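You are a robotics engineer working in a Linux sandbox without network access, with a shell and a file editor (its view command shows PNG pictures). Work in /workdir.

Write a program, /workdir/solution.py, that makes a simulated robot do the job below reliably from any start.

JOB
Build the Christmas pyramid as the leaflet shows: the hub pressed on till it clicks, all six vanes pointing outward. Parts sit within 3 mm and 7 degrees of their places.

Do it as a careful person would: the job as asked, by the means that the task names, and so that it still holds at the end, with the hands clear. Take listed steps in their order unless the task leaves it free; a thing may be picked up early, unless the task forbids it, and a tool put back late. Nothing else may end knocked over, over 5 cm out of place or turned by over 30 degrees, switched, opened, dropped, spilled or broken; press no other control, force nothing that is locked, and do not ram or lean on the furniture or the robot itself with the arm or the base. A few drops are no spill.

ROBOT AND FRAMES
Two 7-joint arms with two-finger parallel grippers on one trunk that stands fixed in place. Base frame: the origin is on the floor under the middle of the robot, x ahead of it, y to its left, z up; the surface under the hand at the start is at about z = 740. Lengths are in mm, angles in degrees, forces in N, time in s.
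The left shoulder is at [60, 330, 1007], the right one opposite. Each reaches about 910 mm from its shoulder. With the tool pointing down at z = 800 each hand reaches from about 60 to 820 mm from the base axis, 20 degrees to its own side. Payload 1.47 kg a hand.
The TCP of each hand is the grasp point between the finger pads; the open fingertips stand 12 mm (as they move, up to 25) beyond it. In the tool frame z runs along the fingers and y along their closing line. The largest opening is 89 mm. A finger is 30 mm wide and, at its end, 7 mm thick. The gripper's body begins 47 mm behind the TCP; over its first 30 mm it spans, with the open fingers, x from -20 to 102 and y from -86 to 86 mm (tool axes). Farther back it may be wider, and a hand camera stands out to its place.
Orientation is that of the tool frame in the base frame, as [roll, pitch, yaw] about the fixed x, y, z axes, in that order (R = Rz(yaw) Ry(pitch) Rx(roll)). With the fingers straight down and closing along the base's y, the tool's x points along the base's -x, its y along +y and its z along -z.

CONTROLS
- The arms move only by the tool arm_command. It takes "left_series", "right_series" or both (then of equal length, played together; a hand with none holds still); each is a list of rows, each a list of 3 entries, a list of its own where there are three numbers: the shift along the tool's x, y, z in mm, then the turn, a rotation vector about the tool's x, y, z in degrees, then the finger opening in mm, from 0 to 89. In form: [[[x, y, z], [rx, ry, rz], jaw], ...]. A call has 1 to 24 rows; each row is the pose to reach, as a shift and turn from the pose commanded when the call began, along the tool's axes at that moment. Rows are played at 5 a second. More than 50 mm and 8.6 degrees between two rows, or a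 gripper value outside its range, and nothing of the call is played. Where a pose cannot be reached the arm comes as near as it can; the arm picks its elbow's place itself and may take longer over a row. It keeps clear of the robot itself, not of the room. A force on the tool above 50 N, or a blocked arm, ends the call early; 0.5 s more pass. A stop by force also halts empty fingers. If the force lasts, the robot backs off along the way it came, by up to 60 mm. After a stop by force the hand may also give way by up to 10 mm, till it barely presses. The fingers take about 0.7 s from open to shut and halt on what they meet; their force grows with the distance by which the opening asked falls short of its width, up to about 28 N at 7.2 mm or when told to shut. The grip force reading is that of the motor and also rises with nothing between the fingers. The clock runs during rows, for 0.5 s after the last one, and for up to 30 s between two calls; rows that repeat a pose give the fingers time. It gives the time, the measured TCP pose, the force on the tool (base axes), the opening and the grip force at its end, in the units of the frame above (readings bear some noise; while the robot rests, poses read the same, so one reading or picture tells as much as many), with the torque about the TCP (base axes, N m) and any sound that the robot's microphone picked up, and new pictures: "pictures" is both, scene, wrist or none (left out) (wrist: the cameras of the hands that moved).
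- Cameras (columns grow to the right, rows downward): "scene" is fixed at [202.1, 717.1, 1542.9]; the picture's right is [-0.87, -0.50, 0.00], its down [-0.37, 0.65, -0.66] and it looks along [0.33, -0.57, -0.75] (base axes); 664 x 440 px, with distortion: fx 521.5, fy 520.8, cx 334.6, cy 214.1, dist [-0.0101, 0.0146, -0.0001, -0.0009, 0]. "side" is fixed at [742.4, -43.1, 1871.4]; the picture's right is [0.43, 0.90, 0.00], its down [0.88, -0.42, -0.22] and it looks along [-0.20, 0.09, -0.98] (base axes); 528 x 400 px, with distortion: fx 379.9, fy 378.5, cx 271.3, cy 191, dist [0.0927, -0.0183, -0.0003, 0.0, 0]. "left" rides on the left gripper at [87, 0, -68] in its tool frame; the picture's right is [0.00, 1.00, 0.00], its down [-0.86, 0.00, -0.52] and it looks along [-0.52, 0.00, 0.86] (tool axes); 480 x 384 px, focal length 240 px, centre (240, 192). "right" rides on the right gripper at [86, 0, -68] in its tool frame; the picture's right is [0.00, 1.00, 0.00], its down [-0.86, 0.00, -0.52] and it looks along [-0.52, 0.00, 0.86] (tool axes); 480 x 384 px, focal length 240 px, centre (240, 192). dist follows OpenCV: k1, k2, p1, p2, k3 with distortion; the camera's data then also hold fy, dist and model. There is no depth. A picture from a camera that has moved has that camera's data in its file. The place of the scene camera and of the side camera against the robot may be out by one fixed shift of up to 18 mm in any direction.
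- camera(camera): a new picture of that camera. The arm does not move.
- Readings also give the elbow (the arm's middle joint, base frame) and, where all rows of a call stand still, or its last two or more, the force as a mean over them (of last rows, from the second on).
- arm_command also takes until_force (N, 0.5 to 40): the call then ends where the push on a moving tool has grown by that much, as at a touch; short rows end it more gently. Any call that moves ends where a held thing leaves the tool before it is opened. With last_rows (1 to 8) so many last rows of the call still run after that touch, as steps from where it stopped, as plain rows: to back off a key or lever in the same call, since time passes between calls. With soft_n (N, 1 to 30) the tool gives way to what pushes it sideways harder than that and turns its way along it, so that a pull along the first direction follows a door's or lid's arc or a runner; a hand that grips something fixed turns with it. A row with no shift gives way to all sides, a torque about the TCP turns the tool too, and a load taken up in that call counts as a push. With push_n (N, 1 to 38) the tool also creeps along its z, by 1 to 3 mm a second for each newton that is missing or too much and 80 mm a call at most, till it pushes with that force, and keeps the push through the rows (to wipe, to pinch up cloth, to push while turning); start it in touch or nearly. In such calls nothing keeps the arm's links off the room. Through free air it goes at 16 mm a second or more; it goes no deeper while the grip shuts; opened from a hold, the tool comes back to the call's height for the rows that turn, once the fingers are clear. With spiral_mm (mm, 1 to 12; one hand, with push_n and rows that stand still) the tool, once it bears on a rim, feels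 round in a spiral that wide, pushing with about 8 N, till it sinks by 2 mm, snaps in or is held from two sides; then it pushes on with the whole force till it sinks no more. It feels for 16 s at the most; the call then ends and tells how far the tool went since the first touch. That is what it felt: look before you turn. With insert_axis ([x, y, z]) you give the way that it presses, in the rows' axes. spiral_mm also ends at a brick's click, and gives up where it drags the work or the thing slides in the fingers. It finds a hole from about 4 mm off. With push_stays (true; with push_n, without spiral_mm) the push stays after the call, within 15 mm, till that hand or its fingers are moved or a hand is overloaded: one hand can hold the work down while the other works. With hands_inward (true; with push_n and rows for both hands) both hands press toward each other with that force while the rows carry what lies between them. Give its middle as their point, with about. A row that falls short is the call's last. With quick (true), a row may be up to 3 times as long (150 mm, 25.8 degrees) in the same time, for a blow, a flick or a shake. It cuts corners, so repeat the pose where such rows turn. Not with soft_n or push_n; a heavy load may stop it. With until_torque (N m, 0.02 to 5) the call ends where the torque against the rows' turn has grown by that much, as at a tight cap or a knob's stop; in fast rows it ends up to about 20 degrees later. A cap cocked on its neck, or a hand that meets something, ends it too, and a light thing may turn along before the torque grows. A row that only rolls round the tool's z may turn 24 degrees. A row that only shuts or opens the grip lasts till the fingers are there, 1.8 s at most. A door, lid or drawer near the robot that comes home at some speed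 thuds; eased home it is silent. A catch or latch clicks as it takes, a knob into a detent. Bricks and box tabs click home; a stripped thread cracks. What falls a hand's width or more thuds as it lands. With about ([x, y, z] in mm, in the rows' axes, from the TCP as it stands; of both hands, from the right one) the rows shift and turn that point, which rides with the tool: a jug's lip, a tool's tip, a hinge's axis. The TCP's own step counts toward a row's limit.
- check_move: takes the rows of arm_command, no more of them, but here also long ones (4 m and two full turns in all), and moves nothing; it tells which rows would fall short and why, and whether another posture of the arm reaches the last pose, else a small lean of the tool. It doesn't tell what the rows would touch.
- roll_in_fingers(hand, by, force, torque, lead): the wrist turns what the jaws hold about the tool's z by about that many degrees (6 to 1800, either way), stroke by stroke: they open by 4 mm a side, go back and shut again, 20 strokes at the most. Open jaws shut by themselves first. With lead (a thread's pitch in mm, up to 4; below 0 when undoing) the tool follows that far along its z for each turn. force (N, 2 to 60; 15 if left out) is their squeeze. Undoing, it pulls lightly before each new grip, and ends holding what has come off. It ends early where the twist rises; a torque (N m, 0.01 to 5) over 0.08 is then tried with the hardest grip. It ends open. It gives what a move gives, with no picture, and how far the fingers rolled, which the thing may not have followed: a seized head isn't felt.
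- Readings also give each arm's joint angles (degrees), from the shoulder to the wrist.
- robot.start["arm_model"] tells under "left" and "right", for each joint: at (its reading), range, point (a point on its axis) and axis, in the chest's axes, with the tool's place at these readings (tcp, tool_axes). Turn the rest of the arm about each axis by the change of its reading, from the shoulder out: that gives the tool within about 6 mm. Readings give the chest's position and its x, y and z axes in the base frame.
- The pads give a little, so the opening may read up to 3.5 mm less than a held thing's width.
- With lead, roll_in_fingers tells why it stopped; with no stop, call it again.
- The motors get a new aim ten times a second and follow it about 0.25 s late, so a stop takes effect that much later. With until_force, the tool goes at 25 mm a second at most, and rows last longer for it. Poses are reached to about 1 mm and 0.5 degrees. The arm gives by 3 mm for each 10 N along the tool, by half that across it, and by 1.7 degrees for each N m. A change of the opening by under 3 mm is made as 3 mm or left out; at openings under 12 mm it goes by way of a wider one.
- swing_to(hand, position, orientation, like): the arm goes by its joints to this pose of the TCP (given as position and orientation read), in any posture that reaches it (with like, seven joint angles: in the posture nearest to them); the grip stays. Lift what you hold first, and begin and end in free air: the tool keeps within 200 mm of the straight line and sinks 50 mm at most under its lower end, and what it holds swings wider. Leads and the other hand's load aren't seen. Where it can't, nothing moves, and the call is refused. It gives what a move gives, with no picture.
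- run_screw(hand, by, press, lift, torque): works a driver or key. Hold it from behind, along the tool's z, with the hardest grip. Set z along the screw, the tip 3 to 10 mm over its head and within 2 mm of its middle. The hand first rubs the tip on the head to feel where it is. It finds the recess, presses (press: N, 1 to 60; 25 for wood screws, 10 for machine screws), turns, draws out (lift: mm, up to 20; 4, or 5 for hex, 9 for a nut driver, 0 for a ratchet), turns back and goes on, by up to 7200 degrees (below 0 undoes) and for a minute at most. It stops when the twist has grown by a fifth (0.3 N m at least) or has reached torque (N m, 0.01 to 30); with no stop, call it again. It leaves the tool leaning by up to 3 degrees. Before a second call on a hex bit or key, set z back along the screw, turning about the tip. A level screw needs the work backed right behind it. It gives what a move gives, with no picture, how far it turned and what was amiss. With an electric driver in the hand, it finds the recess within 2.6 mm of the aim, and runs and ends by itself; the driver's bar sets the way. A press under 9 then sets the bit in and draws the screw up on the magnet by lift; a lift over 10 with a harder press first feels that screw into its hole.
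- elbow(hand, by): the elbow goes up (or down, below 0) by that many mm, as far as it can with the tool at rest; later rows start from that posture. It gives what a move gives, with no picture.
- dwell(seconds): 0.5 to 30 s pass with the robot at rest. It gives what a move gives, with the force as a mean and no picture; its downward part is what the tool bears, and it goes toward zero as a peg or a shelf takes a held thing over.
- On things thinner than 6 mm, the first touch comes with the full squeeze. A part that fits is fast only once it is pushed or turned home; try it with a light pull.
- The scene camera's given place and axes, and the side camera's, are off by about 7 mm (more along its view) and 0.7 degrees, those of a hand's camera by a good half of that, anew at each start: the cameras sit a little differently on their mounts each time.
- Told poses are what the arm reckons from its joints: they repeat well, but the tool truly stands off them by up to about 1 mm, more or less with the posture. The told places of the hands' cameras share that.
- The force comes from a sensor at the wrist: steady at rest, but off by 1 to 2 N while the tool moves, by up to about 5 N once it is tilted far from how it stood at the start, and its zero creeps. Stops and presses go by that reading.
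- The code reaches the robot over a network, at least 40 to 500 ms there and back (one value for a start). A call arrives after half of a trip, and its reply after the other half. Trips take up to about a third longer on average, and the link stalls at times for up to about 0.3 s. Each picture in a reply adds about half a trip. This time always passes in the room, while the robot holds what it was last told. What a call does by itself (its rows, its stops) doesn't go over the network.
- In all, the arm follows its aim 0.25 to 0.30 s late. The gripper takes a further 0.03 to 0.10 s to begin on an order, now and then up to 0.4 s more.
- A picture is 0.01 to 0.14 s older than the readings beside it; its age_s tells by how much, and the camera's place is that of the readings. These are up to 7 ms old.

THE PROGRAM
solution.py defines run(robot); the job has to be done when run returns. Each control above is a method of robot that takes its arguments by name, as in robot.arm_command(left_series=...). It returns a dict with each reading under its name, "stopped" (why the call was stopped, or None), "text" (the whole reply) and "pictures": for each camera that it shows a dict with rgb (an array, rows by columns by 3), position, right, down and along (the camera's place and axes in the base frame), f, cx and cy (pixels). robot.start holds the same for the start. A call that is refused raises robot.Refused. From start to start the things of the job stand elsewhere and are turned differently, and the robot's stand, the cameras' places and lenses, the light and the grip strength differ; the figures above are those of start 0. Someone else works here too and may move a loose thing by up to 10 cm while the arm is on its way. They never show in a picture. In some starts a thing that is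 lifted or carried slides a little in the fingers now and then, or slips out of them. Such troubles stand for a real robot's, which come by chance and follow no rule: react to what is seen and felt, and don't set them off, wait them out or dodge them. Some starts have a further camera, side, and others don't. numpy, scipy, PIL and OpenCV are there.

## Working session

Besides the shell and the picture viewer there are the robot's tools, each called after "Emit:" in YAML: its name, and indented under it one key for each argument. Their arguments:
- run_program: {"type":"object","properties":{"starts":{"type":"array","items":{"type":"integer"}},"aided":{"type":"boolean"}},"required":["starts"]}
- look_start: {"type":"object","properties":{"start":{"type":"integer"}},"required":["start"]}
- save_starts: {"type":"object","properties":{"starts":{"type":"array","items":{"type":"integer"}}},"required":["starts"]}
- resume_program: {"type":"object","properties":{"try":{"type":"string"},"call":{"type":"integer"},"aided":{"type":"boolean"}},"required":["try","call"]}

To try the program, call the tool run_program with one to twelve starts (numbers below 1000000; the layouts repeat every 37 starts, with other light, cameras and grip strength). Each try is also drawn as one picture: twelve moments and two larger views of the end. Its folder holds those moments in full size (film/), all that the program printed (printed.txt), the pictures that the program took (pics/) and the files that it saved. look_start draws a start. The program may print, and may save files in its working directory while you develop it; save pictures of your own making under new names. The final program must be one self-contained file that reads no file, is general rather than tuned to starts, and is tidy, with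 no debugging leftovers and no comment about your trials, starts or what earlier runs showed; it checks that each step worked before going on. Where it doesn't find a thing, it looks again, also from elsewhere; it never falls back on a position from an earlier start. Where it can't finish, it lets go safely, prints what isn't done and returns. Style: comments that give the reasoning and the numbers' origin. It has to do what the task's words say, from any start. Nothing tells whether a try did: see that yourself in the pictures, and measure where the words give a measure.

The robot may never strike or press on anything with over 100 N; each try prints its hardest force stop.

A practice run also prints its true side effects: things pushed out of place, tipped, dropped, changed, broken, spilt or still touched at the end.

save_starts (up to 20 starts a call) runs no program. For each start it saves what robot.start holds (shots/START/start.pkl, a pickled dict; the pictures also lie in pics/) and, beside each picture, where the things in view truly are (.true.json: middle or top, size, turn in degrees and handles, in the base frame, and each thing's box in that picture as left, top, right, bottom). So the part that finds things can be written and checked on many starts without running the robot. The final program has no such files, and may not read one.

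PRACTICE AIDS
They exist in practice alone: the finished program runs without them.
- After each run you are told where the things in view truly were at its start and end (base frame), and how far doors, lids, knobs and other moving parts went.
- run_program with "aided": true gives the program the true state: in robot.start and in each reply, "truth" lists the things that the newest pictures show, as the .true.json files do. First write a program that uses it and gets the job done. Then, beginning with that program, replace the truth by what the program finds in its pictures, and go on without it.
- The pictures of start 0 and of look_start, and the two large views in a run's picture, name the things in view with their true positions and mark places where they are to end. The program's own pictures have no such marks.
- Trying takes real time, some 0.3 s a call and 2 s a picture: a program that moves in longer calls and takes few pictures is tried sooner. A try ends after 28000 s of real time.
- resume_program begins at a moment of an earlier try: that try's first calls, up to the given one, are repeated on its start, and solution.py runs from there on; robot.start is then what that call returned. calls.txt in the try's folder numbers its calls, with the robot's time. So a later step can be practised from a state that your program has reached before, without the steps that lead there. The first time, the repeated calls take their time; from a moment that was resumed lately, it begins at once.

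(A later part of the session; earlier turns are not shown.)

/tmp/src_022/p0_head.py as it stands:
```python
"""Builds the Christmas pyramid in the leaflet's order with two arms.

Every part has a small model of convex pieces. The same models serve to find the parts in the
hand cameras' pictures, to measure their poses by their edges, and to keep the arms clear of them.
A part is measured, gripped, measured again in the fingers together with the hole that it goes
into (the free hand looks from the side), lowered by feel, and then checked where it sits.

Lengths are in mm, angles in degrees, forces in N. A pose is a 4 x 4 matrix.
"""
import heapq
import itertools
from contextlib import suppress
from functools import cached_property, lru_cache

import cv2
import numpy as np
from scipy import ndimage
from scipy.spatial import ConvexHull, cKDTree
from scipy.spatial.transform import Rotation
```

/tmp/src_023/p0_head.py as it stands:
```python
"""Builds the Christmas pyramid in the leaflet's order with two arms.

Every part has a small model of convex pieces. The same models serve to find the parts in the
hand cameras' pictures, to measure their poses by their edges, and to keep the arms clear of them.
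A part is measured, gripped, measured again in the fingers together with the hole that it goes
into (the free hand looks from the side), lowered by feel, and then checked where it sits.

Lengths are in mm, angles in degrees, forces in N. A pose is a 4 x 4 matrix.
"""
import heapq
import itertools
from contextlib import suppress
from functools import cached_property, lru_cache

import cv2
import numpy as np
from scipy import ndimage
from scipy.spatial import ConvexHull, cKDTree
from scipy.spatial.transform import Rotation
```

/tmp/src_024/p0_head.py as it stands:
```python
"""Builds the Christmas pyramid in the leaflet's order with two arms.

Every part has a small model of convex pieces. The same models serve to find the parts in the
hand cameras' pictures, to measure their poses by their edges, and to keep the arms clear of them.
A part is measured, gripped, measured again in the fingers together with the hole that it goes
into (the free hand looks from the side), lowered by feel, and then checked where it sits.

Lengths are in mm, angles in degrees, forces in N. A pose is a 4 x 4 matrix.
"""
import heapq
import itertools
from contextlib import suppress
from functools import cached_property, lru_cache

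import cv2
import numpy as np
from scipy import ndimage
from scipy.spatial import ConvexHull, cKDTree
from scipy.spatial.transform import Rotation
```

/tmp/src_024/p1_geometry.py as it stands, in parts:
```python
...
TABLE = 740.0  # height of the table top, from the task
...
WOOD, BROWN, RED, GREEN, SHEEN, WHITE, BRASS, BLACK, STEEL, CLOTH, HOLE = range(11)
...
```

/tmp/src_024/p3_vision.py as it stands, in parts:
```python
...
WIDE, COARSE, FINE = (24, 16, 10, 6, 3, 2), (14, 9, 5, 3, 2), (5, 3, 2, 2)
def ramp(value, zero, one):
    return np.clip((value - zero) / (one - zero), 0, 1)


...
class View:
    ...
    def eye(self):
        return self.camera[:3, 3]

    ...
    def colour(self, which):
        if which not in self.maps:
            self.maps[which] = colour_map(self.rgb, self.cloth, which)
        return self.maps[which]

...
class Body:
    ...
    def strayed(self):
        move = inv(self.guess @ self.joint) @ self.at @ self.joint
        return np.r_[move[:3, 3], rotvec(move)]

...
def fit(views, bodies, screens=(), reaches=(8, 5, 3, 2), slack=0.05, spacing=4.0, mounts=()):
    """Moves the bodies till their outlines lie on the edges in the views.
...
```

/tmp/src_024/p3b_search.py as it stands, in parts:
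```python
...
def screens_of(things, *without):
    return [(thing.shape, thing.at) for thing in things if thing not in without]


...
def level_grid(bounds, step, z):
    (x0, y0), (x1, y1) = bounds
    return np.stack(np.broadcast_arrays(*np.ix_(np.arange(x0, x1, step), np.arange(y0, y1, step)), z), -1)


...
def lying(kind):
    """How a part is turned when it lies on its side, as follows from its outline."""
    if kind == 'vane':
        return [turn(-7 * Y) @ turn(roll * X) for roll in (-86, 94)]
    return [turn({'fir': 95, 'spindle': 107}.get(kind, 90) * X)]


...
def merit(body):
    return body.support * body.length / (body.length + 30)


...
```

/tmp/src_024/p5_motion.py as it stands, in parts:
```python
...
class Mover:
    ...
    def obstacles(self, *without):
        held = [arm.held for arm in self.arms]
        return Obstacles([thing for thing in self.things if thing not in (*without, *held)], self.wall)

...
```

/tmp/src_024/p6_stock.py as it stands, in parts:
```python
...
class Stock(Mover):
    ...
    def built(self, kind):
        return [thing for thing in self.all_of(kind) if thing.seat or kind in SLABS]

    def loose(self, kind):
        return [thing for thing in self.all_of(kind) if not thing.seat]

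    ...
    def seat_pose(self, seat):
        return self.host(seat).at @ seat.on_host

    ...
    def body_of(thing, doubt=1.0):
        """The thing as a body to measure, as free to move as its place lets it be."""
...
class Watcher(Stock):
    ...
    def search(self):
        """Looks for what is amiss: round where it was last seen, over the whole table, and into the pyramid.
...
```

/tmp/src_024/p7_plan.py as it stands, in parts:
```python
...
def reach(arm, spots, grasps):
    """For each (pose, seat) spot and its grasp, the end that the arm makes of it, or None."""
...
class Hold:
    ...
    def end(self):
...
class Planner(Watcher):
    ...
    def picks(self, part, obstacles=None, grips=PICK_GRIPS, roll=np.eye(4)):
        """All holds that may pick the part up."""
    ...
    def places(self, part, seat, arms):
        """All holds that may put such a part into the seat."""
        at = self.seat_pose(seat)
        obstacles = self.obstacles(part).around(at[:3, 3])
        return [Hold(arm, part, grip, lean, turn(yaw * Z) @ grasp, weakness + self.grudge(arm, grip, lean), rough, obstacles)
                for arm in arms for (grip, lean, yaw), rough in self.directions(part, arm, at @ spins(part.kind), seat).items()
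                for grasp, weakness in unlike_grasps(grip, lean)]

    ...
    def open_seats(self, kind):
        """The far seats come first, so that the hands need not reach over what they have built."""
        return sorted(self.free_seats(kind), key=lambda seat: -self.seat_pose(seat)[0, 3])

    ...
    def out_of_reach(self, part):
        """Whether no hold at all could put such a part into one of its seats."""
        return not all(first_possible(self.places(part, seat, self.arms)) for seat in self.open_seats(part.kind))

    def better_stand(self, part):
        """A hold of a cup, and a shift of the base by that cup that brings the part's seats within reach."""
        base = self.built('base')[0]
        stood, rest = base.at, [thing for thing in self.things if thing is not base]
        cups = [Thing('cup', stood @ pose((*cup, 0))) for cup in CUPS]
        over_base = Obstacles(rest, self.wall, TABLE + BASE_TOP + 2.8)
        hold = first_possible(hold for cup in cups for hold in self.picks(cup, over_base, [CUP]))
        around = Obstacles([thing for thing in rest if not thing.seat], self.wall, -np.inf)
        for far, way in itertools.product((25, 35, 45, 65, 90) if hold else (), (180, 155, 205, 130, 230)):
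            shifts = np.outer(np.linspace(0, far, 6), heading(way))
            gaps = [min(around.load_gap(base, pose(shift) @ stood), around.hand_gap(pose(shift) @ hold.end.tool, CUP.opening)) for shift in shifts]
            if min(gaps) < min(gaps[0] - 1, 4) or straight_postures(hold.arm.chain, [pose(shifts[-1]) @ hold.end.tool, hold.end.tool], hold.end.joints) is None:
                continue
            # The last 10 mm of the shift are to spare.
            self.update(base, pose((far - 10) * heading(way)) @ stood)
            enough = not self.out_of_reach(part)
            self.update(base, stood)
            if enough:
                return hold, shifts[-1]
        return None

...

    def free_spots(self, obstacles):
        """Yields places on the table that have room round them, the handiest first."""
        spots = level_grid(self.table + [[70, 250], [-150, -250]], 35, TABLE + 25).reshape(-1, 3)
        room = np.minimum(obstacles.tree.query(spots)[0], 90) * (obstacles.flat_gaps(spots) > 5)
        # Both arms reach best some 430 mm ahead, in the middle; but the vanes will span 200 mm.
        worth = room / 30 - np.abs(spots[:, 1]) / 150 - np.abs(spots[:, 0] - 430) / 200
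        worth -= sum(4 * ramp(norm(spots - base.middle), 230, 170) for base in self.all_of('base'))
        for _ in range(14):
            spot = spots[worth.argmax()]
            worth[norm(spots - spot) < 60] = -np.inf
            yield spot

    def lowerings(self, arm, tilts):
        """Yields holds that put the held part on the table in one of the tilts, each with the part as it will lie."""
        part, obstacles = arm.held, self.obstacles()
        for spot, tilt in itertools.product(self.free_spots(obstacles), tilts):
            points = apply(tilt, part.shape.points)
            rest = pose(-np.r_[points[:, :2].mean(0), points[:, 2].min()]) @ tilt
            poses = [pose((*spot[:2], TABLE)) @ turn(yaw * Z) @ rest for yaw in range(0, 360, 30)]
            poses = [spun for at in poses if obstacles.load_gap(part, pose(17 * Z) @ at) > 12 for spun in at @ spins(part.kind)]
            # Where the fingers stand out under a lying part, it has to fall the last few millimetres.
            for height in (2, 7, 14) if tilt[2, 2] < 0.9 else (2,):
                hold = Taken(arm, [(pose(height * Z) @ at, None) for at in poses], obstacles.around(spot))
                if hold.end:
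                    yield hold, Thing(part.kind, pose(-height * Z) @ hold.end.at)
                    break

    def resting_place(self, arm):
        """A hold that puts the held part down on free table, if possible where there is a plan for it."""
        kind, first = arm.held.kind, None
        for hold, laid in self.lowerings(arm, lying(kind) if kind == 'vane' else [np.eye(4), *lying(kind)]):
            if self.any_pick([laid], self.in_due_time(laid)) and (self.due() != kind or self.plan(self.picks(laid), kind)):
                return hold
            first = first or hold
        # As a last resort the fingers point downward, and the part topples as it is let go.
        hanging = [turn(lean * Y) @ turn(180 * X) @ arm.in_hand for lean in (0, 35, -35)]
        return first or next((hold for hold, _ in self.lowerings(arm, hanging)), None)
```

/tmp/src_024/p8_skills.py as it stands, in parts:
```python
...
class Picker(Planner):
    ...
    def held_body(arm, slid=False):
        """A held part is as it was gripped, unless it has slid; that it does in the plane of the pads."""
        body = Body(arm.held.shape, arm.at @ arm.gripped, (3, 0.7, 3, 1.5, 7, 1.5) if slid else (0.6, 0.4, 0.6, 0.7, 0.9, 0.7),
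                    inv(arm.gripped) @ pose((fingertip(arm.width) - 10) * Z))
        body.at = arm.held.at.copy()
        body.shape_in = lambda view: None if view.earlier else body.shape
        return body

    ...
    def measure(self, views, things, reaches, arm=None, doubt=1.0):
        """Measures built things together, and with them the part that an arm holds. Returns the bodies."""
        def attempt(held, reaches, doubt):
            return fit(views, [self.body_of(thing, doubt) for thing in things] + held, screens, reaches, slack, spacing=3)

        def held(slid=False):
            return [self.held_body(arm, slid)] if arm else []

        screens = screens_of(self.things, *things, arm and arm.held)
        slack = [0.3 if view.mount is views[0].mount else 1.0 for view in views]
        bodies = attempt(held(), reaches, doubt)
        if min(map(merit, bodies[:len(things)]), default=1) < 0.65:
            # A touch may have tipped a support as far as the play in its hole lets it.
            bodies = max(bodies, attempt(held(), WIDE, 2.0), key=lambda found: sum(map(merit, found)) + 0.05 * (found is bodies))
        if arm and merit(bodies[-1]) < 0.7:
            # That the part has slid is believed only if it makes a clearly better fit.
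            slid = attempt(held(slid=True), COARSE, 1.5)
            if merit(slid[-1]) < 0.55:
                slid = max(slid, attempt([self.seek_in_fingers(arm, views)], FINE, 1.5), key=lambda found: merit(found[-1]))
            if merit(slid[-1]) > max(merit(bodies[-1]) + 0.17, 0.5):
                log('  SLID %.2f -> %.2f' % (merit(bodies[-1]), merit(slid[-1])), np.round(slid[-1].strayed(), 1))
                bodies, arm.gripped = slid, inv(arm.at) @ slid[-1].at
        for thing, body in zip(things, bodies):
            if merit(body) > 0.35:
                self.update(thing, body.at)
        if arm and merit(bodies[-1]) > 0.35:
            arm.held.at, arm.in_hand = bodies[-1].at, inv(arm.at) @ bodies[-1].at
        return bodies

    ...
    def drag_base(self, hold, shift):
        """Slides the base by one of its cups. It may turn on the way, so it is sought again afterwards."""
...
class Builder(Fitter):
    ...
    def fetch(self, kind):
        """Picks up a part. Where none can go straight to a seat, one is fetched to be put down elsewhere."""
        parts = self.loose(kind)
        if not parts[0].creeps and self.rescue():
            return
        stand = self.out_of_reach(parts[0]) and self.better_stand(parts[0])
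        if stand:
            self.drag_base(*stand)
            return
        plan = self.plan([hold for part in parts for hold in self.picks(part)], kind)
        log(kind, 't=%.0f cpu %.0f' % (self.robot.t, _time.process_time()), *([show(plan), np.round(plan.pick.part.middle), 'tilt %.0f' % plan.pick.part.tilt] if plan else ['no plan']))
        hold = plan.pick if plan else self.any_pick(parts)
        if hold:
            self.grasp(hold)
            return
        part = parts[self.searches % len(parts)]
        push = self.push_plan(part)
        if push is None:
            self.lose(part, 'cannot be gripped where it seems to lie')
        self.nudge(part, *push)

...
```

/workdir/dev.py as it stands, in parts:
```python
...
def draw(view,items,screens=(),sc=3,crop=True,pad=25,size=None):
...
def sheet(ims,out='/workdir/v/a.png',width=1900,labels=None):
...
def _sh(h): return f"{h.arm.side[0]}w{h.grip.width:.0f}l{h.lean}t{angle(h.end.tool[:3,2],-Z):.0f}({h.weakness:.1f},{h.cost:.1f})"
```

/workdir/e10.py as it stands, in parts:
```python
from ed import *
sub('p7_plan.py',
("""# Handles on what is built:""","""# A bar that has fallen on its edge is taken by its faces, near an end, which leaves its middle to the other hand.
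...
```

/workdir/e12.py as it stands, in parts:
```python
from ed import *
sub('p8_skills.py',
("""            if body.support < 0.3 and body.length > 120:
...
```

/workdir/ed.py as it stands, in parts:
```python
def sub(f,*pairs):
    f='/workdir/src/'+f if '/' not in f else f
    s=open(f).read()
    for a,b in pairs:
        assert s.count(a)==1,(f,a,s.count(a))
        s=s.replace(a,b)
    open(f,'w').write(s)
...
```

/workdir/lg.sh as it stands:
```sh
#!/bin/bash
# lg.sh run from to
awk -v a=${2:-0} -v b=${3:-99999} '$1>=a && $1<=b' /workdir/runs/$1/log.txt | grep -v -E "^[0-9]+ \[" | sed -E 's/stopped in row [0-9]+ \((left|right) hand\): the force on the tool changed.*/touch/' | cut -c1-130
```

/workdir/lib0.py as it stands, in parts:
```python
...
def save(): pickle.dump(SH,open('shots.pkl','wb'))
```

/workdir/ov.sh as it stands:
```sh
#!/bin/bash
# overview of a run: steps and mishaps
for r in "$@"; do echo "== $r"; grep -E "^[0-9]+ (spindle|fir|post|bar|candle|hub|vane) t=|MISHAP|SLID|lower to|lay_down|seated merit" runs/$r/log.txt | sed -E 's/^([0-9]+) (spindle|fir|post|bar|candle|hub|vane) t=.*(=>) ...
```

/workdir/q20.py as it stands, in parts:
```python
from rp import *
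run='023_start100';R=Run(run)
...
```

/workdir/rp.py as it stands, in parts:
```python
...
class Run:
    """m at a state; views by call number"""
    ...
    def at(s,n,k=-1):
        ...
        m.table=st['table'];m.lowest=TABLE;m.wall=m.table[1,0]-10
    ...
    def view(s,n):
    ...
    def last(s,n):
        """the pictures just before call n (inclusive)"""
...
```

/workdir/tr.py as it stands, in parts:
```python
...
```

```bash
cd /workdir; ./ov.sh 024_start112 | cut -c1-520; grep -n "drag\|candle t=\|lay_down\|deliver" runs/024_start112/log.txt | tail -16 | cut -c1-130; N=$(grep "lay_down" runs/024_start112/log.txt | cut -d' ' -f1); ./lg.sh 024_start112 $((N-25)) $((N+50))
```

```text
== 024_start112
LAY 59:spindle .(0.94) 112:fir .(0.85) 164:fir ..(0.80) 222:fir .(0.80) 271:post .(0.92) 321:post .(0.87) 373:bar 392![bar has slipped out of the fingers] 408:bar ....(0.92) 517:candle ....(0.87) 582:candle .(0.83) 634:candle .(0.80) 684:candle LAY 707![candle could not be brought to a seat as it was held] 707:candle 711![candle is not where it was] 764![candle is not to be found] 804![candle is not to be found] 843![candle is not to be found] 883![candle is not to be found] 923![candle is not to be found] 961![can

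76:238 deliver 1.1 lw21l15t15(0.0,0.0)-lw21l15t13(0.0,1.1)
95:288 deliver 0.7 lw21l-30t30(0.0,0.0)-lw21l-30t30(0.0,0.7)
113:338 deliver 1.0 lw21l-30t30(0.0,0.0)-lw21l-30t30(0.0,1.0)
144:426 deliver 0.5 rw28l-30t30(0.0,0.0)-rw28l-30t30(0.0,0.5)
167:488 drag [-35. 0. 0.] rw20l-15t15(0.3,0.9)
170:501 dragged [-32. -1. 0.] [ 2.8 -1.4 -0.1]
175:517 candle t=771 cpu 162 2.8 rw14l-45t45(0.1,0.5)-rw14l-45t45(0.1,2.3) [613. 150. 780.] tilt 0
183:536 deliver 2.1 rw14l-45t45(0.0,0.0)-rw14l-45t45(0.0,2.1)
201:582 candle t=858 cpu 169 0.7 lw14l-15t15(0.1,0.1)-lw14l-15t15(0.1,0.6) [668. 270. 781.] tilt 0
209:599 deliver 0.6 lw14l-15t15(0.0,0.0)-lw14l-15t15(0.0,0.6)
219:634 candle t=921 cpu 176 1.0 lw14l-15t15(0.1,0.1)-lw14l-15t15(0.1,0.8) [613. 210. 780.] tilt 0
227:650 deliver 0.8 lw14l-15t15(0.0,0.0)-lw14l-15t15(0.0,0.8)
237:684 candle t=985 cpu 181 no plan
245:700 deliver None
246:700 lay_down at [553. 152. 745.]
251:707 candle t=1022 cpu 185 no planbash: 50
700: arithmetic syntax error in expression (error token is "700")
```

```bash
cd /workdir; ./lg.sh 024_start112 30 60;echo; ./lg.sh 024_start112 486 520; echo;  ./lg.sh 024_start112 684 770; cat > q16.py <<'E'
from rp import *
R=Run('024_start112');m=R.at(684)
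print([(t.kind,np.round(t.middle)) for t in m.things if t.kind in('base','candle','light board','leaflet')],m.table)
c=m.loose('candle')[0]
t=time.time();print('out of reach',m.out_of_reach(c),time.time()-t)
t=time.time();print(m.better_stand(c),time.time()-t)
for s in m.open_seats('candle'):
    P=m.places(c,s,m.arms);ok=[h for h in P if h.end];print(np.round(m.seat_pose(s)[:3,3]),len(P),len(ok),[ _sh(h) for h in ok[:6]])
E
sed -i 's/ _sh(h)/ dev._sh(h)/; s/^from rp import \*/from rp import *\nimport dev/' q16.py; OMP_NUM_THREADS=1 python q16.py
```

```text
35 rescue vane rw9l-50t37(1.0,1.4) False [872. -43. 751.]
39 confirm vane merit 0.91 moved 1.9
42 confirm vane merit 0.92 moved 0.3
45 reach_in short 0.8 [0.4 0.7 1.5]
46 pinch width 9.2 of 8.8 [ 0.6 -0.6 1.2]
50 held merit 0.89 [-0.4 -0. -0.3 1.3 0.7 -0.6] width 9.2
50 lay_down at [ 618. -258. 757.]
54 held merit 0.89 [-0.4 -0. -0.3 1.2 0.6 -0.5] width 9.2
57 ! r touch
59 spindle t=108 cpu 45 1.5 lw16l-45t45(0.0,0.5)-lw16l-45t45(0.0,0.9) [881. 252. 835.] tilt 0

488 seated merit 0.92 [0.5 0.3 0.1] [ 3.3 -0. 0. ]
488 drag [-35. 0. 0.] rw20l-15t15(0.3,0.9)
499 reach_in short 0.3 [-0.4 0.1 0. ]
500 pinch width 18.8 of 19.6 [-0.8 -0.5 0.4]
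501 dragged [-32. -1. 0.] [ 2.8 -1.4 -0.1]
503 search [] [685.43 -42.37 760.9 ]
517 refind base 0.70 3394 [13.6 8.2]
517 rotor spindle 0.90 -> 0.90 1511 [1.3 0.3]
517 found; missing []
517 candle t=771 cpu 162 2.8 rw14l-45t45(0.1,0.5)-rw14l-45t45(0.1,2.3) [613. 150. 780.] tilt 0

684 seated merit 0.80 [ 0. 0.4 -0.2] [ 0.5 -0.3 -0. ]
684 candle t=985 cpu 181 no plan
689 confirm candle merit 0.81 moved 1.8
692 confirm candle merit 0.76 moved 1.0
695 reach_in short 0.6 [-0.2 1.7 -0.2]
696 pinch width 13.6 of 13.8 [-0.2 1.7 -0.2]
700 held merit 0.78 [-0.3 -0.1 -0.5 -0.2 0.6 0. ] width 13.6
700 deliver None
700 lay_down at [553. 152. 745.]
703 held merit 0.79 [-0.3 -0.1 -0.5 -0. 0.6 0. ] width 13.6
705 ! l touch
707 ! l None thud, thud, thud
707 MISHAP the candle could not be brought to a seat as it was held
707 candle t=1022 cpu 185 no plan
711 confirm candle merit 0.00 moved 1.7
711 MISHAP the candle is not where it was
711 search ['candle'] [571.07 162.27 772.86]
726 refind base 0.66 2990 [1.1 0.2]
726 rotor spindle 0.89 -> 0.89 1144 [2. 0.5]
752 refind base 0.63 5900 [0.8 0.1]
752 rotor spindle 0.88 -> 0.88 2255 [1.8 0.3]
764 refind base 0.58 4134 [0.8 0.1]
764 rotor spindle 0.87 -> 0.87 2129 [0.8 0.5]
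764 found; missing ['candle']
764 MISHAP the candle is not to be found
764 search ['candle'] None
[('leaflet', array([1055.,  -80.,  872.])), ('base', array([696., -34., 761.])), ('light board', array([718., 210., 750.])), ('candle', array([636.,  34., 802.])), ('candle', array([627., -94., 802.])), ('candle', array([ 755., -103.,  803.])), ('candle', array([613., 270., 780.]))] [[ 500. -648.]
 [1196.  544.]]
out of reach False 2.4702603816986084
(<dev.Hold object at 0x7f42fa42e990>, array([-25.,   0.,   0.])) 1.1107685565948486
[764.  25. 766.] 176 1 ['lw14l75t75(0.0,3.1)']
```

```bash
cd /workdir; ls runs/017_start1 | head -20; grep -hE "^[0-9]+ [a-z]+ t=" runs/02[134]*/log.txt | python -c "
import sys,re,collections,numpy as np
d=collections.defaultdict(list)
for l in sys.stdin:
    k=l.split()[1];m=re.findall(r'\(([-0-9.]+),([-0-9.]+)\)',l)
    d[k].append(float(m[-1][1]) if m else 99)
for k,v in d.items(): v=np.sort(v);print(k,len(v),np.percentile(v,[50,90]).round(1),v[-9:])
"; cat > q16.py <<'E'
from rp import *
import dev
R=Run('024_start112');m=R.at(700);a=m.arms[0];O=m.obstacles()
print(np.round(list(m.free_spots(O))[:14])[:,:2].tolist())
for name,t in (('up',[np.eye(4)]),('lying',lying('candle'))):
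    print(name,[np.round(h.end.at[:3,3]).tolist() for h,_ in m.lowerings(a,t)])
print([(t.kind,np.round(t.middle).tolist()) for t in m.things if not t.seat])
m=R.at(684);c=m.loose('candle')[0];P=m.picks(c);print(len(P),sorted({(h.arm.side[0],h.lean) for h in P if h.end}))
E
OMP_NUM_THREADS=1 python q16.py
```

```text
calls.txt
film
film.png
log.txt
pics
printed.txt
rec.pkl
solution.py
states.pkl
spindle 47 [0.7 1.3] [1.  1.  1.  1.1 1.5 1.5 1.7 1.8 2. ]
fir 109 [1.2 2.3] [ 2.5  2.6  2.7  2.7  2.8  3.   3.3  3.4 99. ]
post 72 [0.7 0.8] [0.8 0.8 0.9 0.9 0.9 1.  1.  1.  1. ]
bar 41 [0.5 0.7] [0.5 0.6 0.6 0.6 0.7 0.7 0.7 0.7 0.8]
candle 141 [0.6 1.3] [ 1.5  1.7  1.7  1.8  2.3  3.4  3.8 99.  99. ]
hub 34 [0.4 0.4] [0.4 0.4 0.4 0.4 0.4 0.4 0.5 0.5 0.5]
vane 220 [1.2 2.6] [99. 99. 99. 99. 99. 99. 99. 99. 99.]
[[920.0, 22.0], [955.0, 232.0], [920.0, 92.0], [570.0, 162.0], [920.0, 162.0], [1025.0, 232.0], [920.0, -48.0], [570.0, 232.0], [920.0, -118.0], [570.0, -293.0], [640.0, -293.0], [570.0, -363.0], [1025.0, -13.0], [570.0, -223.0]]
up []
lying []
[('leaflet', [1055.0, -80.0, 872.0]), ('base', [696.0, -34.0, 761.0]), ('dark board', [769.0, -335.0, 750.0]), ('light board', [718.0, 210.0, 750.0]), ('hub', [590.0, -209.0, 764.0]), ('candle', [613.0, 270.0, 831.0]), ('vane', [575.0, -260.0, 757.0]), ('vane', [704.0, -387.0, 769.0]), ('vane', [759.0, -204.0, 760.0]), ('vane', [585.0, -390.0, 750.0]), ('vane', [574.0, -320.0, 750.0]), ('vane', [914.0, -380.0, 752.0])]
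152 [('l', -60), ('l', -45), ('l', -30), ('l', -15), ('l', 0), ('l', 15), ('l', 30), ('l', 45), ('l', 60), ('l', 75), ('r', -60), ('r', -45), ('r', -30), ('r', 30), ('r', 45), ('r', 60), ('r', 75)]
```

```bash
cd /workdir; cat > e13.py <<'E'
from ed import *
sub('p7_plan.py',
('''    def better_stand(self, part):
        """A hold of a cup, and a shift of the base by that cup that brings the part's seats within reach."""''',
'''    def better_stand(self, part, picks):
        """A hold of a cup, and a shift of the base by that cup that brings the part's seats within reach.

        If there are picks, one of them has to lead to a seat then.
        """'''),
("enough = not self.out_of_reach(part)\n","enough = not self.out_of_reach(part) and (not picks or self.plan(picks, part.kind))\n"),
('''    def free_spots(self, obstacles):
        """Yields places on the table that have room round them, the handiest first."""
        spots = level_grid(self.table + [[70, 250], [-150, -250]], 35, TABLE + 25).reshape(-1, 3)
''','''    def free_spots(self, obstacles, margin):
        """Yields places on the table that have room round them and a margin to its edges, the handiest first."""
        spots = level_grid(self.table + [[margin, 40 + margin], [-150, -40 - margin]], 30, TABLE + 25).reshape(-1, 3)
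'''),
("""        # Both arms reach best some 430 mm ahead, in the middle; but the vanes will span 200 mm.
        worth = room / 30 - np.abs(spots[:, 1]) / 150 - np.abs(spots[:, 0] - 430) / 200
""","""        # Both arms reach best some 430 mm ahead, in the middle, and hardly beyond 800; the vanes will span 200 mm.
        worth = room / 30 - np.abs(spots[:, 1]) / 150 - np.abs(spots[:, 0] - 430) / 200 - 3 * ramp(spots[:, 0], 740, 840)
"""),
("def lowerings(self, arm, tilts):","def lowerings(self, arm, tilts, margin):"),
("self.free_spots(obstacles), tilts)","self.free_spots(obstacles, margin), tilts)"),
("""        for hold, laid in self.lowerings(arm, lying(kind) if kind == 'vane' else [np.eye(4), *lying(kind)]):
""","""        margin = 70 if kind in ('vane', 'bar', 'hub') else 115  # the others may topple and roll
        for hold, laid in self.lowerings(arm, lying(kind) if kind == 'vane' else [np.eye(4), *lying(kind)], margin):
"""),
("self.lowerings(arm, hanging))","self.lowerings(arm, hanging, margin + 50))"))
sub('p8_skills.py',
("""        stand = self.out_of_reach(parts[0]) and self.better_stand(parts[0])
        if stand:
            self.drag_base(*stand)
            return
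        plan = self.plan([hold for part in parts for hold in self.picks(part)], kind)
""","""        picks = [hold for part in parts for hold in self.picks(part)]
        plan = self.plan(picks, kind)
        # No pose suits a part better than standing upright, so if that gives no plan, the seat is to blame.
        stuck = [] if plan else [hold for hold in picks if hold.part.tilt < 5 and hold.end]
        stand = (stuck or self.out_of_reach(parts[0])) and self.better_stand(parts[0], stuck)
        if stand:
            self.drag_base(*stand)
            return
"""))
E
python e13.py; ./mk.sh; cat > q16.py <<'E'
from rp import *
import dev
R=Run('024_start112');m=R.at(700);a=m.arms[0];O=m.obstacles()
print(np.round(list(m.free_spots(O,115))[:14])[:,:2].tolist())
t=time.time();h=m.resting_place(a);print(h and (np.round(h.end.at[:3,3]),h.end.at[2,2]),time.time()-t)
m=R.at(684);c=m.loose('candle')[0];P=[h for h in m.picks(c) if h.end];t=time.time();print(m.better_stand(c,P),time.time()-t)
E
OMP_NUM_THREADS=1 python q16.py; ./ov.sh 024_start119 024_start121 024_start122 | cut -c250-;  grep -n "MISHAP\|passed its" runs/024_start1{19,20,21,22}/log.txt | cut -c1-150
```

```text
[[615.0, 377.0], [675.0, 377.0], [735.0, 377.0], [645.0, -283.0], [615.0, -463.0], [615.0, 197.0], [615.0, 317.0], [675.0, 197.0], [645.0, -343.0], [615.0, 257.0], [675.0, 317.0], [735.0, 197.0], [675.0, 257.0], [645.0, -403.0]]
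(array([615., 377., 742.]), np.float64(1.0)) 8.843613862991333
(<dev.Hold object at 0x7f653ada0a50>, array([-25.,   0.,   0.])) 3.6029086112976074

51:vane=> .(0.68) 918:vane S .(0.41) (0.46) 1028:vane .(0.73) 1070:vane=> 1090![left arm finds no clear way] S 1140![vane has slid in the fingers] .(0.89) 


ne=> .(0.87) 828:vane ..........944![vane does not find its hole] ..........1054![vane does not find its hole] ..........1164![vane does not find its hole] S ...(0.89) 1222:vane .(0.90) 1267:vane=> S 1324![vane has slid in the fingers] .(0.77) 


post .(0.92) 401:bar ..(0.94) 471:candle .(0.87) 525:candle .(0.87) 576:candle .(0.86) 619:candle .(0.89) 662:hub .(0.94) 720:vane .(0.83) 770:vane .(0.87) 817:vane .(0.75) 863:vane=> S .(0.70) 931:vane=> .(0.85) 1004:vane=> 1009:vane S .(0.76) 

runs/024_start119/log.txt:378:1090 MISHAP the left arm finds no clear way
runs/024_start119/log.txt:392:1140 MISHAP the vane has slid in the fingers
runs/024_start120/log.txt:247:662 ! l stopped in row 5 (left hand): the force on the tool passed its limit at 50 N (the readings snap
runs/024_start120/log.txt:376:1020 MISHAP the vane could not be brought to a seat as it was held
runs/024_start121/log.txt:350:944 MISHAP the vane does not find its hole
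runs/024_start121/log.txt:399:1054 MISHAP the vane does not find its hole
runs/024_start121/log.txt:448:1164 MISHAP the vane does not find its hole
runs/024_start121/log.txt:510:1324 MISHAP the vane has slid in the fingers
runs/024_start122/log.txt:12:60 MISHAP the left arm was stopped on its way: stopped (left hand): the held thing left the tool; the commanded pose is n
```

```bash
cd /workdir; ./lg.sh 024_start121 838 895; echo ...; ./lg.sh 024_start121 1164 1222 | cut -c1-100; echo; ./lg.sh 024_start120 655 668; echo; ./lg.sh 024_start119 955 1030|cut -c1-100; echo; ./lg.sh 024_start119 1084 1142 | cut -c1-100
```

```text
842 confirm vane merit 0.91 moved 0.7
845 reach_in short 0.3 [0.8 1. 0.3]
846 pinch width 9.2 of 8.8 [0.7 0.9 0.1]
850 held merit 0.92 [-0.3 0.1 -0.4 0.4 -0.5 -0.2] width 9.2
850 deliver 2.0 rw9l-100t15(0.0,0.0)-rw9l-100t99(0.0,2.0)
853 rotor hub 0.93 -> 0.93 814 [0.9 0.5]
853 rotor spindle 0.82 -> 0.82 186 [0.6 1.5]
853 host [0.88] [-0.1 -0.1 -0. -0. 0. 0.2] eye [ 34. 196. 250.]
860 work [0.85 0.56] unsure 0.47 0.24 slip [ 1.1 0. -0.3 1.1 -4.4 -0.4] h 31.1
860 line_up off [ 0.7 2.9 11.1] [ 4. 0.1 -0.5]
865 work [0.84 0.6 ] unsure 0.42 0.24 slip [ 1.4 -0. -0.6 1.2 -4.3 -0.3] h 20.0
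865 line_up off [0.3 0.3 5.5] [-0.1 0. -0. ]
868 ! r touch
868 lower to -2.0 got 11.1 [0.4 1.1 0.9]
871 work [0.84 0.57] unsure 0.47 0.30 slip [ 1.2 0. -0.2 1. -4.3 -0.4] h 11.3
872 line_up off [ 0. -0.1 0.5] [ 0.1 -0.1 0.3]
876 ! r touch
876 lower to -2.0 got 11.3 [0.5 1.1 0.8]
879 work [0.86 0.59] unsure 0.45 0.28 slip [ 1.2 -0. -0.3 1. -4.4 -0.3] h 11.3
880 line_up off [0.1 0.4 0.4] [ 0.2 -0. 0.4]
884 ! r touch
884 lower to -2.0 got 11.0 [0.5 1. 0.5]
887 work [0.85 0.58] unsure 0.46 0.29 slip [ 1.2 -0. -0.4 1.1 -4.3 -0.3] h 11.2
888 line_up off [ 0.4 1. -0.1] [ 0.1 -0.1 -0.1]
892 ! r touch
892 lower to -2.0 got 11.1 [0.5 1. 0.5]
895 work [0.81 0.57] unsure 0.46 0.27 slip [ 1.1 -0.1 -0.5 1. -4.6 -0.1] h 11.4
...
1164 MISHAP the vane does not find its hole
1168 SLID 0.52 -> 0.87 [-0.6 -0.1 0. -0.1 -0.3 0.2]
1168 held merit 0.87 [-0.6 -0.1 0. -0.1 -0.3 0.2] width 8.8
1168 deliver 1.9 rw9l-100t96(0.0,0.0)-rw9l-100t100(0.0,1.9)
1184 rotor hub 0.91 -> 0.91 2876 [0.8 0.3]
1184 rotor spindle 0.85 -> 0.85 1567 [0.7 0.3]
1184 host [0.95] [-0. -0. 0.1 0. 0. 0.1] eye [ 74. 128. 189.]
1190 work [0.88 0.55] unsure 0.42 0.16 slip [ 1.3 -0. -0.7 0.6 -4.4 0.1] h 32.0
1190 line_up off [ 0.7 2.7 12. ] [ 4.2 0.2 -1.1]
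1195 work [0.79 0.57] unsure 0.42 0.16 slip [ 1.5 -0.1 -0.3 0.9 -4.4 -0.1] h 21.3
1195 line_up off [0.5 0.7 6.8] [0.1 0. 0. ]
1198 ! r touch
1198 lower to -2.0 got 12.2 [0.4 1.3 1. ]
1201 work [0.69 0.6 ] unsure 0.44 0.21 slip [ 1.3 -0.1 -0.2 0.8 -4.3 -0.2] h 12.0
1202 line_up off [ 0.1 -0.7 0.6] [ 0.2 0. -0.3]
1206 ! r touch
1206 lower to -2.0 got 11.9 [0.3 1.2 1.1]
1209 work [0.73 0.57] unsure 0.46 0.22 slip [ 1.5 -0.1 -0.5 1.1 -4.4 0. ] h 11.4
1210 line_up off [-0.1 0.6 0.5] [ 0.2 0.3 -0.2]
1214 lower to -2.0 got -0.2 [0.5 0.9 3.3]
1217 work [0.69 0.61] unsure 0.52 0.21 slip [ 1.4 -0.1 -0.2 1. -4.3 -0.1] h -0.6
1222 seated merit 0.89 [-0.2 -0.4 0.2] [-1.7 3.4 -0. ]
1222 vane t=2166 cpu 288 4.9 lw2l-120t60(1.6,1.0)-lw2l-120t107(1.6,2.4) [697. 33. 750.] tilt 87

655 push 3.3 [-0.4 0. 3.9]
656 push 3.5 [-0.7 0.2 6.8]
657 push 3.5 [-0.7 0.1 8.5]
658 push 3.6 [-0.9 0.1 11.3]
659 push 3.7 [-0.9 0. 12.7]
660 push 3.7 [-0.7 0.2 13.8]
661 push 4.4 [-0.6 0.4 16.3]
662 ! l stopped in row 5 (left hand): the force on the tool passed its limit at 50 N (the readings snap
662 push 5.5 [-0.7 0. 3.7]
666 seated merit 0.96 [-0.5 -0.3 1.3] [-0. 0. 0.]
666 vane t=960 cpu 211 1.6 lw9l-10t34(0.1,0.4)-lw9l-10t10(0.1,1.1) [479. -97. 761.] tilt 44

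958 held merit 0.36 [-0. 0.1 -0.2 -0. 0.1 0. ] width 8.7
958 deliver 0.7 rw9l10t31(0.0,0.0)-rw9l10t10(0.0,0.7)
962 rotor hub 0.80 -> 0.80 547 [1.7 0.3]
962 rotor spindle 0.80 -> 0.80 271 [2.2 0.2]
962 host [0.87] [0.1 0.1 0.1 0. 0. 0.7] eye [-49. 279. 138.]
972 peeks 2
976 work [0.93 0.56] unsure 0.46 0.27 slip [-0.1 -0. 0.1 0. 0.1 -0. ] h 33.1
976 line_up off [ 1.9 0.4 13.1] [-0.1 -0.1 0.7]
981 work [0.92 0.46] unsure 0.48 0.24 slip [-0. 0.1 -0.1 0.1 0.1 0.2] h 20.4
981 line_up off [-0.6 0.1 5.9] [ 0. -0.1 0. ]
984 lower to -2.0 got 1.1 [0. 1.1 3.2]
987 work [0.91 0.53] unsure 0.54 0.26 slip [-0.2 -0.1 0. -0.3 -0.5 0.1] h 0.9
992 seated merit 0.41 [ 0.4 -0.6 0.1] [-1.1 3.1 0.3]
1000 rotor hub 0.72 -> 0.72 4149 [0.2 0.1]
1000 rotor spindle 0.94 -> 0.94 1375 [0.8 0.4]
1000 seated merit 0.46 [-0.8 -2.2 -0.1] [-5.2 3.8 0.6]
1000 search ['vane'] None
1028 refind base 0.62 4395 [0.5 0.1]
1028 rotor hub 0.83 -> 0.83 2055 [0.9 0.3]
1028 rotor spindle 0.87 -> 0.87 1408 [0.7 0.2]
1028 found; missing []
1028 vane t=1502 cpu 262 4.0 rw9l-30t56(1.6,1.1)-rw9l-30t30(1.6,1.2) [ 492. -393. 750.] tilt 86

1086 held merit 0.84 [ 0.4 0.2 0.2 0.5 -0.1 -0.1] width 2.3
1086 deliver 3.6 rw2l170t38(0.0,0.0)=>lw6l0t0(0.1,2.0)
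1090 MISHAP the left arm finds no clear way
1093 held merit 0.35 [ 0. 0.1 -0. -0.1 0. 0.3] width 2.3
1093 deliver 3.8 rw2l170t42(0.0,0.0)=>lw9l-40t40(0.1,2.2)
1106 held merit 0.86 [ 0.2 0.1 -0.4 0.5 -0.2 0.1] width 2.3
1110 taker sees 0.82 [ 0. -1.2 -0.2 -0.3 -0.1 -0. ]
1113 reach_in short 1.2 [0.6 0. 0. ]
1114 pinch width 8.7 of 8.8 [ 0.2 -0.2 -0. ]
1121 held merit 0.83 [-0.2 -0. -0.2 -0.2 0.1 0.2] width 8.7
1121 deliver 2.0 lw9l-40t42(0.0,0.0)-lw9l-40t40(0.0,2.0)
1133 rotor hub 0.74 -> 0.74 3735 [1.4 0.8]
1133 rotor spindle 0.87 -> 0.87 625 [1. 0.9]
1133 host [0.93] [-0. -0.2 -0.1 0. 0. -0.2] eye [ 105. -182. 106.]
1140 SLID 0.31 -> 0.84 [ 1.2 -0.1 2.5 4.3 -25.8 0.4]
1140 work [0.92 0.84] unsure 0.36 0.27 slip [ 1.2 -0.1 2.5 4.3 -25.8 0.4] h 33.2
1140 MISHAP the vane has slid in the fingers
```

```bash
cd /workdir; cat > q16.py <<'E'
from rp import *
R=Run('024_start121');ims=[]
for n in (865,1168):
    m=R.at(n);a=[a for a in m.arms if a.held][0]
    for c in R.last(n):
        v=R.view(c);T=[a.held]+m.built('hub');ims.append(draw(v,[(t.shape,t.at) for t in T],screens_of(m.things,*T),size=620,pad=15));print(c,R.rec[c][1],np.round(v.eye-a.held.at[:3,3]))
sheet(ims)
E
OMP_NUM_THREADS=1 python q16.py
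```

```text
864 {'camera': 'right'} [-84.  11. -41.]
865 {'camera': 'left'} [ 34. 196. 230.]
1168 {'camera': 'right'} [-81.   8. -43.]
```

View /workdir/v/a.png

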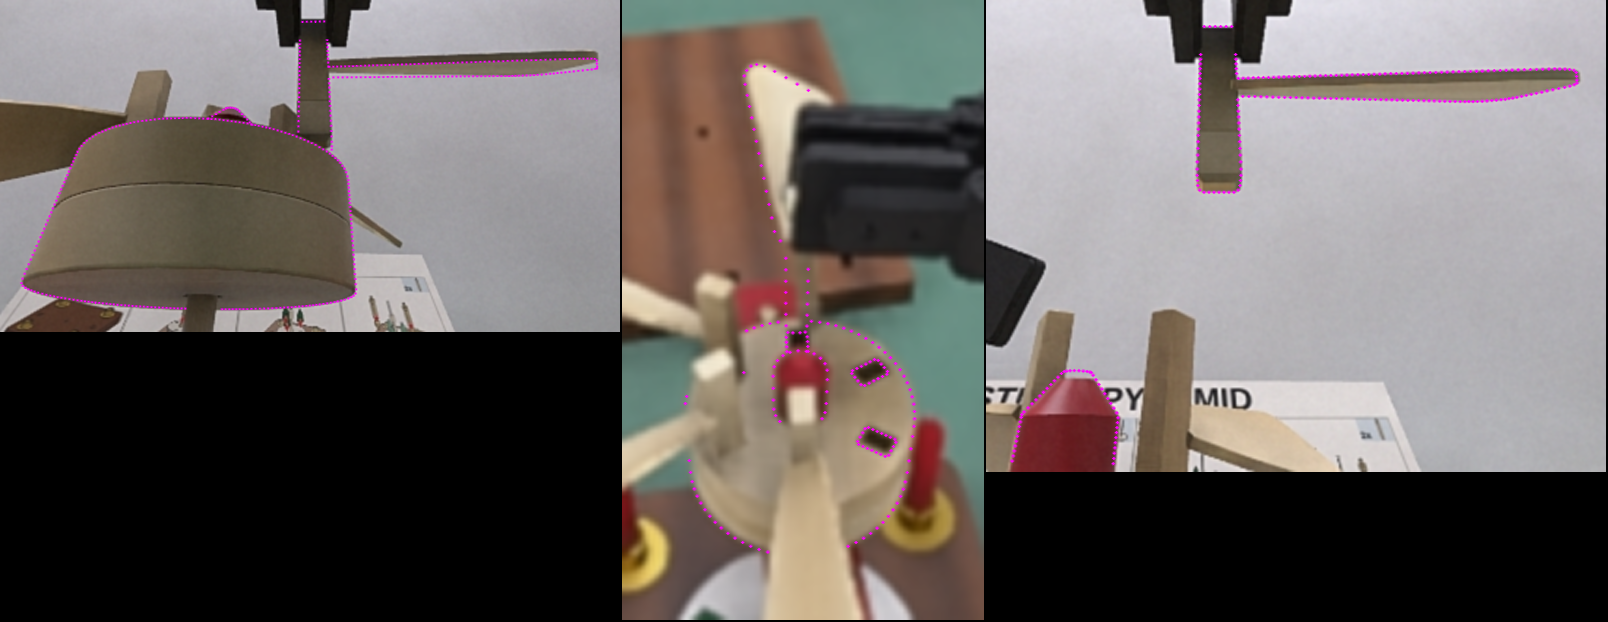

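```bash
cd /workdir; grep -n "^FINE\|^COARSE\|FINE, COARSE\|WIDE =" src/*.py | head -3; cat > q16.py <<'E'
from rp import *
R=Run('024_start121')
m=R.at(850);a=m.arms[1];g=a.in_hand.copy()
for n in (860,865,871,1190):
    m=R.at(n);a=m.arms[1];a.gripped=g
    vs=[R.view(c) for c in R.last(n)];hub=m.built('hub')[0];sc=screens_of(m.things,hub,a.held)
    for name,reaches in (('fine',FINE),('tiny',(3,2,2)),('coarse',COARSE)):
        b=m.held_body(a);b.at=a.at@g
        B=fit(vs,[m.body_of(hub),b],sc,reaches,[.3,1.],spacing=3);print(n,name,np.round([merit(x) for x in B],2),np.round(b.strayed(),1))
v=vs[0];print(v.cloth,[np.round(v.rgb[y,330]) for y in range(150,260,6)][:0])
E
OMP_NUM_THREADS=1 python q16.py; grep -h " work " runs/02[34]*/log.txt | python -c "
import sys,re,numpy as np
v=[]
for l in sys.stdin:
    m=re.search(r'work \[(.*?)\].*slip \[(.*?)\]',l);v.append((float(m[1].split()[-1]),abs(float(m[2].split()[4]))))
v=np.array(v);print(len(v))
for lo,hi in ((0,.5),(.5,.6),(.6,.7),(.7,.8),(.8,1)):
    s=v[(v[:,0]>=lo)&(v[:,0]<hi)];print(lo,len(s),(s[:,1]>2).sum())"
```

```text
src/p8_skills.py:34:        fresh = max((fit([view], [self.body_of(part)], screens, reaches, spacing=3)[0] for reaches in (FINE, COARSE)), key=merit)
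860 fine [0.49 0.39] [ 0.1 -0.   0.1  0.  -0.1  0.2]
860 tiny [0.49 0.39] [ 0.1 -0.   0.1  0.  -0.1  0.2]
860 coarse [0.49 0.39] [ 0.1 -0.   0.1  0.  -0.1  0.2]
865 fine [0.49 0.42] [ 0.1 -0.   0.1  0.  -0.   0.2]
865 tiny [0.49 0.42] [ 0.1 -0.   0.1  0.  -0.   0.2]
865 coarse [0.49 0.42] [ 0.1 -0.   0.1  0.1 -0.   0.2]
871 fine [0.52 0.42] [-0.   0.   0.2 -0.2 -0.1  0.1]
871 tiny [0.52 0.42] [-0.   0.   0.2 -0.2 -0.1  0.1]
871 coarse [0.52 0.42] [-0.   0.   0.2 -0.2 -0.   0.1]
1190 fine [0.55 0.51] [-0.2 -0.1  0.2 -0.5 -0.   0.4]
1190 tiny [0.55 0.51] [-0.2 -0.1  0.3 -0.5 -0.   0.4]
1190 coarse [0.55 0.52] [-0.2 -0.1  0.2 -0.5 -0.   0.4]
[128. 128. 128.] []
1392
0 7 0
0.5 41 35
0.6 60 9
0.7 359 7
0.8 925 22
```

```bash
cd /workdir; grep -n "def view_of" -A12 src/p5_motion.py src/p4_arm.py | cut -d- -f3- | head -16; grep -n "FINE" src/p3_vision.py src/p0_head.py src/p1* src/p2* src/p4* src/p5*| head -3; sed -i 's/^m=R.at(850);/m=R.at(850);R.view(850);/' q16.py; cat >> q16.py <<'E'
m=R.at(865);v=R.view(864);print(v.cloth)
import PIL.Image as I
I.fromarray(np.hstack([v.rgb.astype(np.uint8),np.dstack([v.colour(WOOD)]*3)])[::-1,::-1]).resize((1440,576)).save('v/a.png')
E
OMP_NUM_THREADS=1 python q16.py
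```

```text
src/p5_motion.py:266:    def view_of(self, arm, picture):
        cloth = cloth_colour(picture['rgb'])
        arm.cloth = arm.cloth if cloth is None else cloth
        return View(picture, arm.at, arm.mount, [*arm.screens(), *self.screens_of_other(arm)], arm.cloth)

    def snap(self, arm):
        for either in self.arms:
            either.settle()
        return self.view_of(arm, self.robot.camera(camera=arm.side)['pictures'][arm.side])

    def viewpoints(self, arm, eyes, target, costs, sights=None, keep_off=(), screens=(), hand_side=(0, 0, 0)):
        """Yields postures that look at the target from one of the eyes, the best first.

src/p3_vision.py:6:WIDE, COARSE, FINE = (24, 16, 10, 6, 3, 2), (14, 9, 5, 3, 2), (5, 3, 2, 2)
860 fine [0.85 0.7 ] [ 0.1 -0.1  0.  -0.1 -0.1  0.2]
860 tiny [0.85 0.7 ] [ 0.1 -0.1  0.  -0.1 -0.1  0.2]
860 coarse [0.85 0.57] [ 1.5 -0.1 -0.1  0.7 -4.  -0.1]
865 fine [0.88 0.7 ] [-0.  -0.1  0.1 -0.1 -0.1  0.2]
865 tiny [0.87 0.7 ] [-0.  -0.1  0.1 -0.1 -0.1  0.2]
865 coarse [0.87 0.61] [ 1.6 -0.1 -0.2  0.7 -3.9 -0.1]
871 fine [0.84 0.68] [-0.1 -0.   0.2 -0.3 -0.1  0.1]
871 tiny [0.84 0.68] [-0.1 -0.   0.2 -0.3 -0.1  0.1]
871 coarse [0.85 0.59] [ 1.5 -0.   0.   0.5 -3.9 -0.2]
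1190 fine [0.85 0.74] [-0.2 -0.2  0.3 -0.6  0.1  0.4]
1190 tiny [0.85 0.74] [-0.2 -0.2  0.3 -0.6  0.1  0.4]
1190 coarse [0.84 0.56] [ 1.4 -0.1 -0.7 -0.  -4.1  0.2]
[127. 167. 152.] []
[127. 167. 152.]
```

View /workdir/v/a.png

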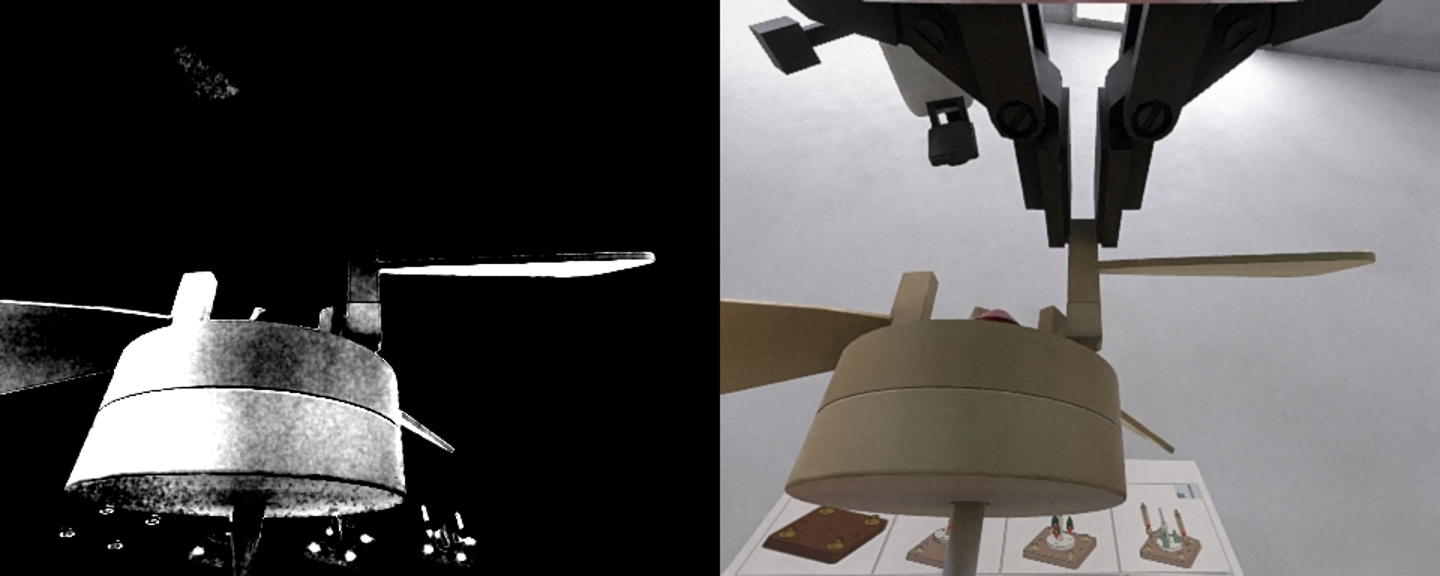

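```bash
cd /workdir; cat > e14.py <<'E'
from ed import *
sub('p8_skills.py',
("""        if arm and merit(bodies[-1]) < 0.7:
            # That the part""","""        if arm and merit(bodies[-1]) < 0.75:
            # A long reach may have caught on a crease in the part, which a short one from its gripped pose won't.
            again = [*map(copy, bodies[:-1]), *held()]
            again[-1].at = again[-1].guess
            bodies = max(bodies, fit(views, again, screens, FINE, slack, spacing=3), key=lambda found: merit(found[-1]))
        if arm and merit(bodies[-1]) < 0.7:
            # That the part"""))
sub('p0_head.py',("from functools","from copy import copy\nfrom functools"))
E
python e14.py; cat src/p0_head.py | tail -14; cat > q16.py <<'E'
from rp import *
R=Run('024_start119');ims=[]
for n in (958,992,1093):
    m=R.at(n);T=[a.held for a in m.arms if a.held] or m.built('vane')[-1:]
    for c in range(n-40,n):
        if R.rec[c][0]=='camera': R.view(c)
    for c in R.last(n):
        v=R.view(c);ims.append(draw(v,[(t.shape,t.at) for t in T],screens_of(m.things,*T),size=450,pad=25));print(c,v.cloth)
sheet(ims)
E
OMP_NUM_THREADS=1 python q16.py
```

```text
Lengths are in mm, angles in degrees, forces in N. A pose is a 4 x 4 matrix.
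"""
import heapq
import itertools
from contextlib import suppress
from copy import copy
from functools import cached_property, lru_cache

import cv2
import numpy as np
from scipy import ndimage
from scipy.spatial import ConvexHull, cKDTree
from scipy.spatial.transform import Rotation

957 [180. 240. 217.]
958 [ 95. 124. 110.]
991 [173. 228. 207.]
992 [111. 146. 130.]
1093 [167. 220. 200.]
```

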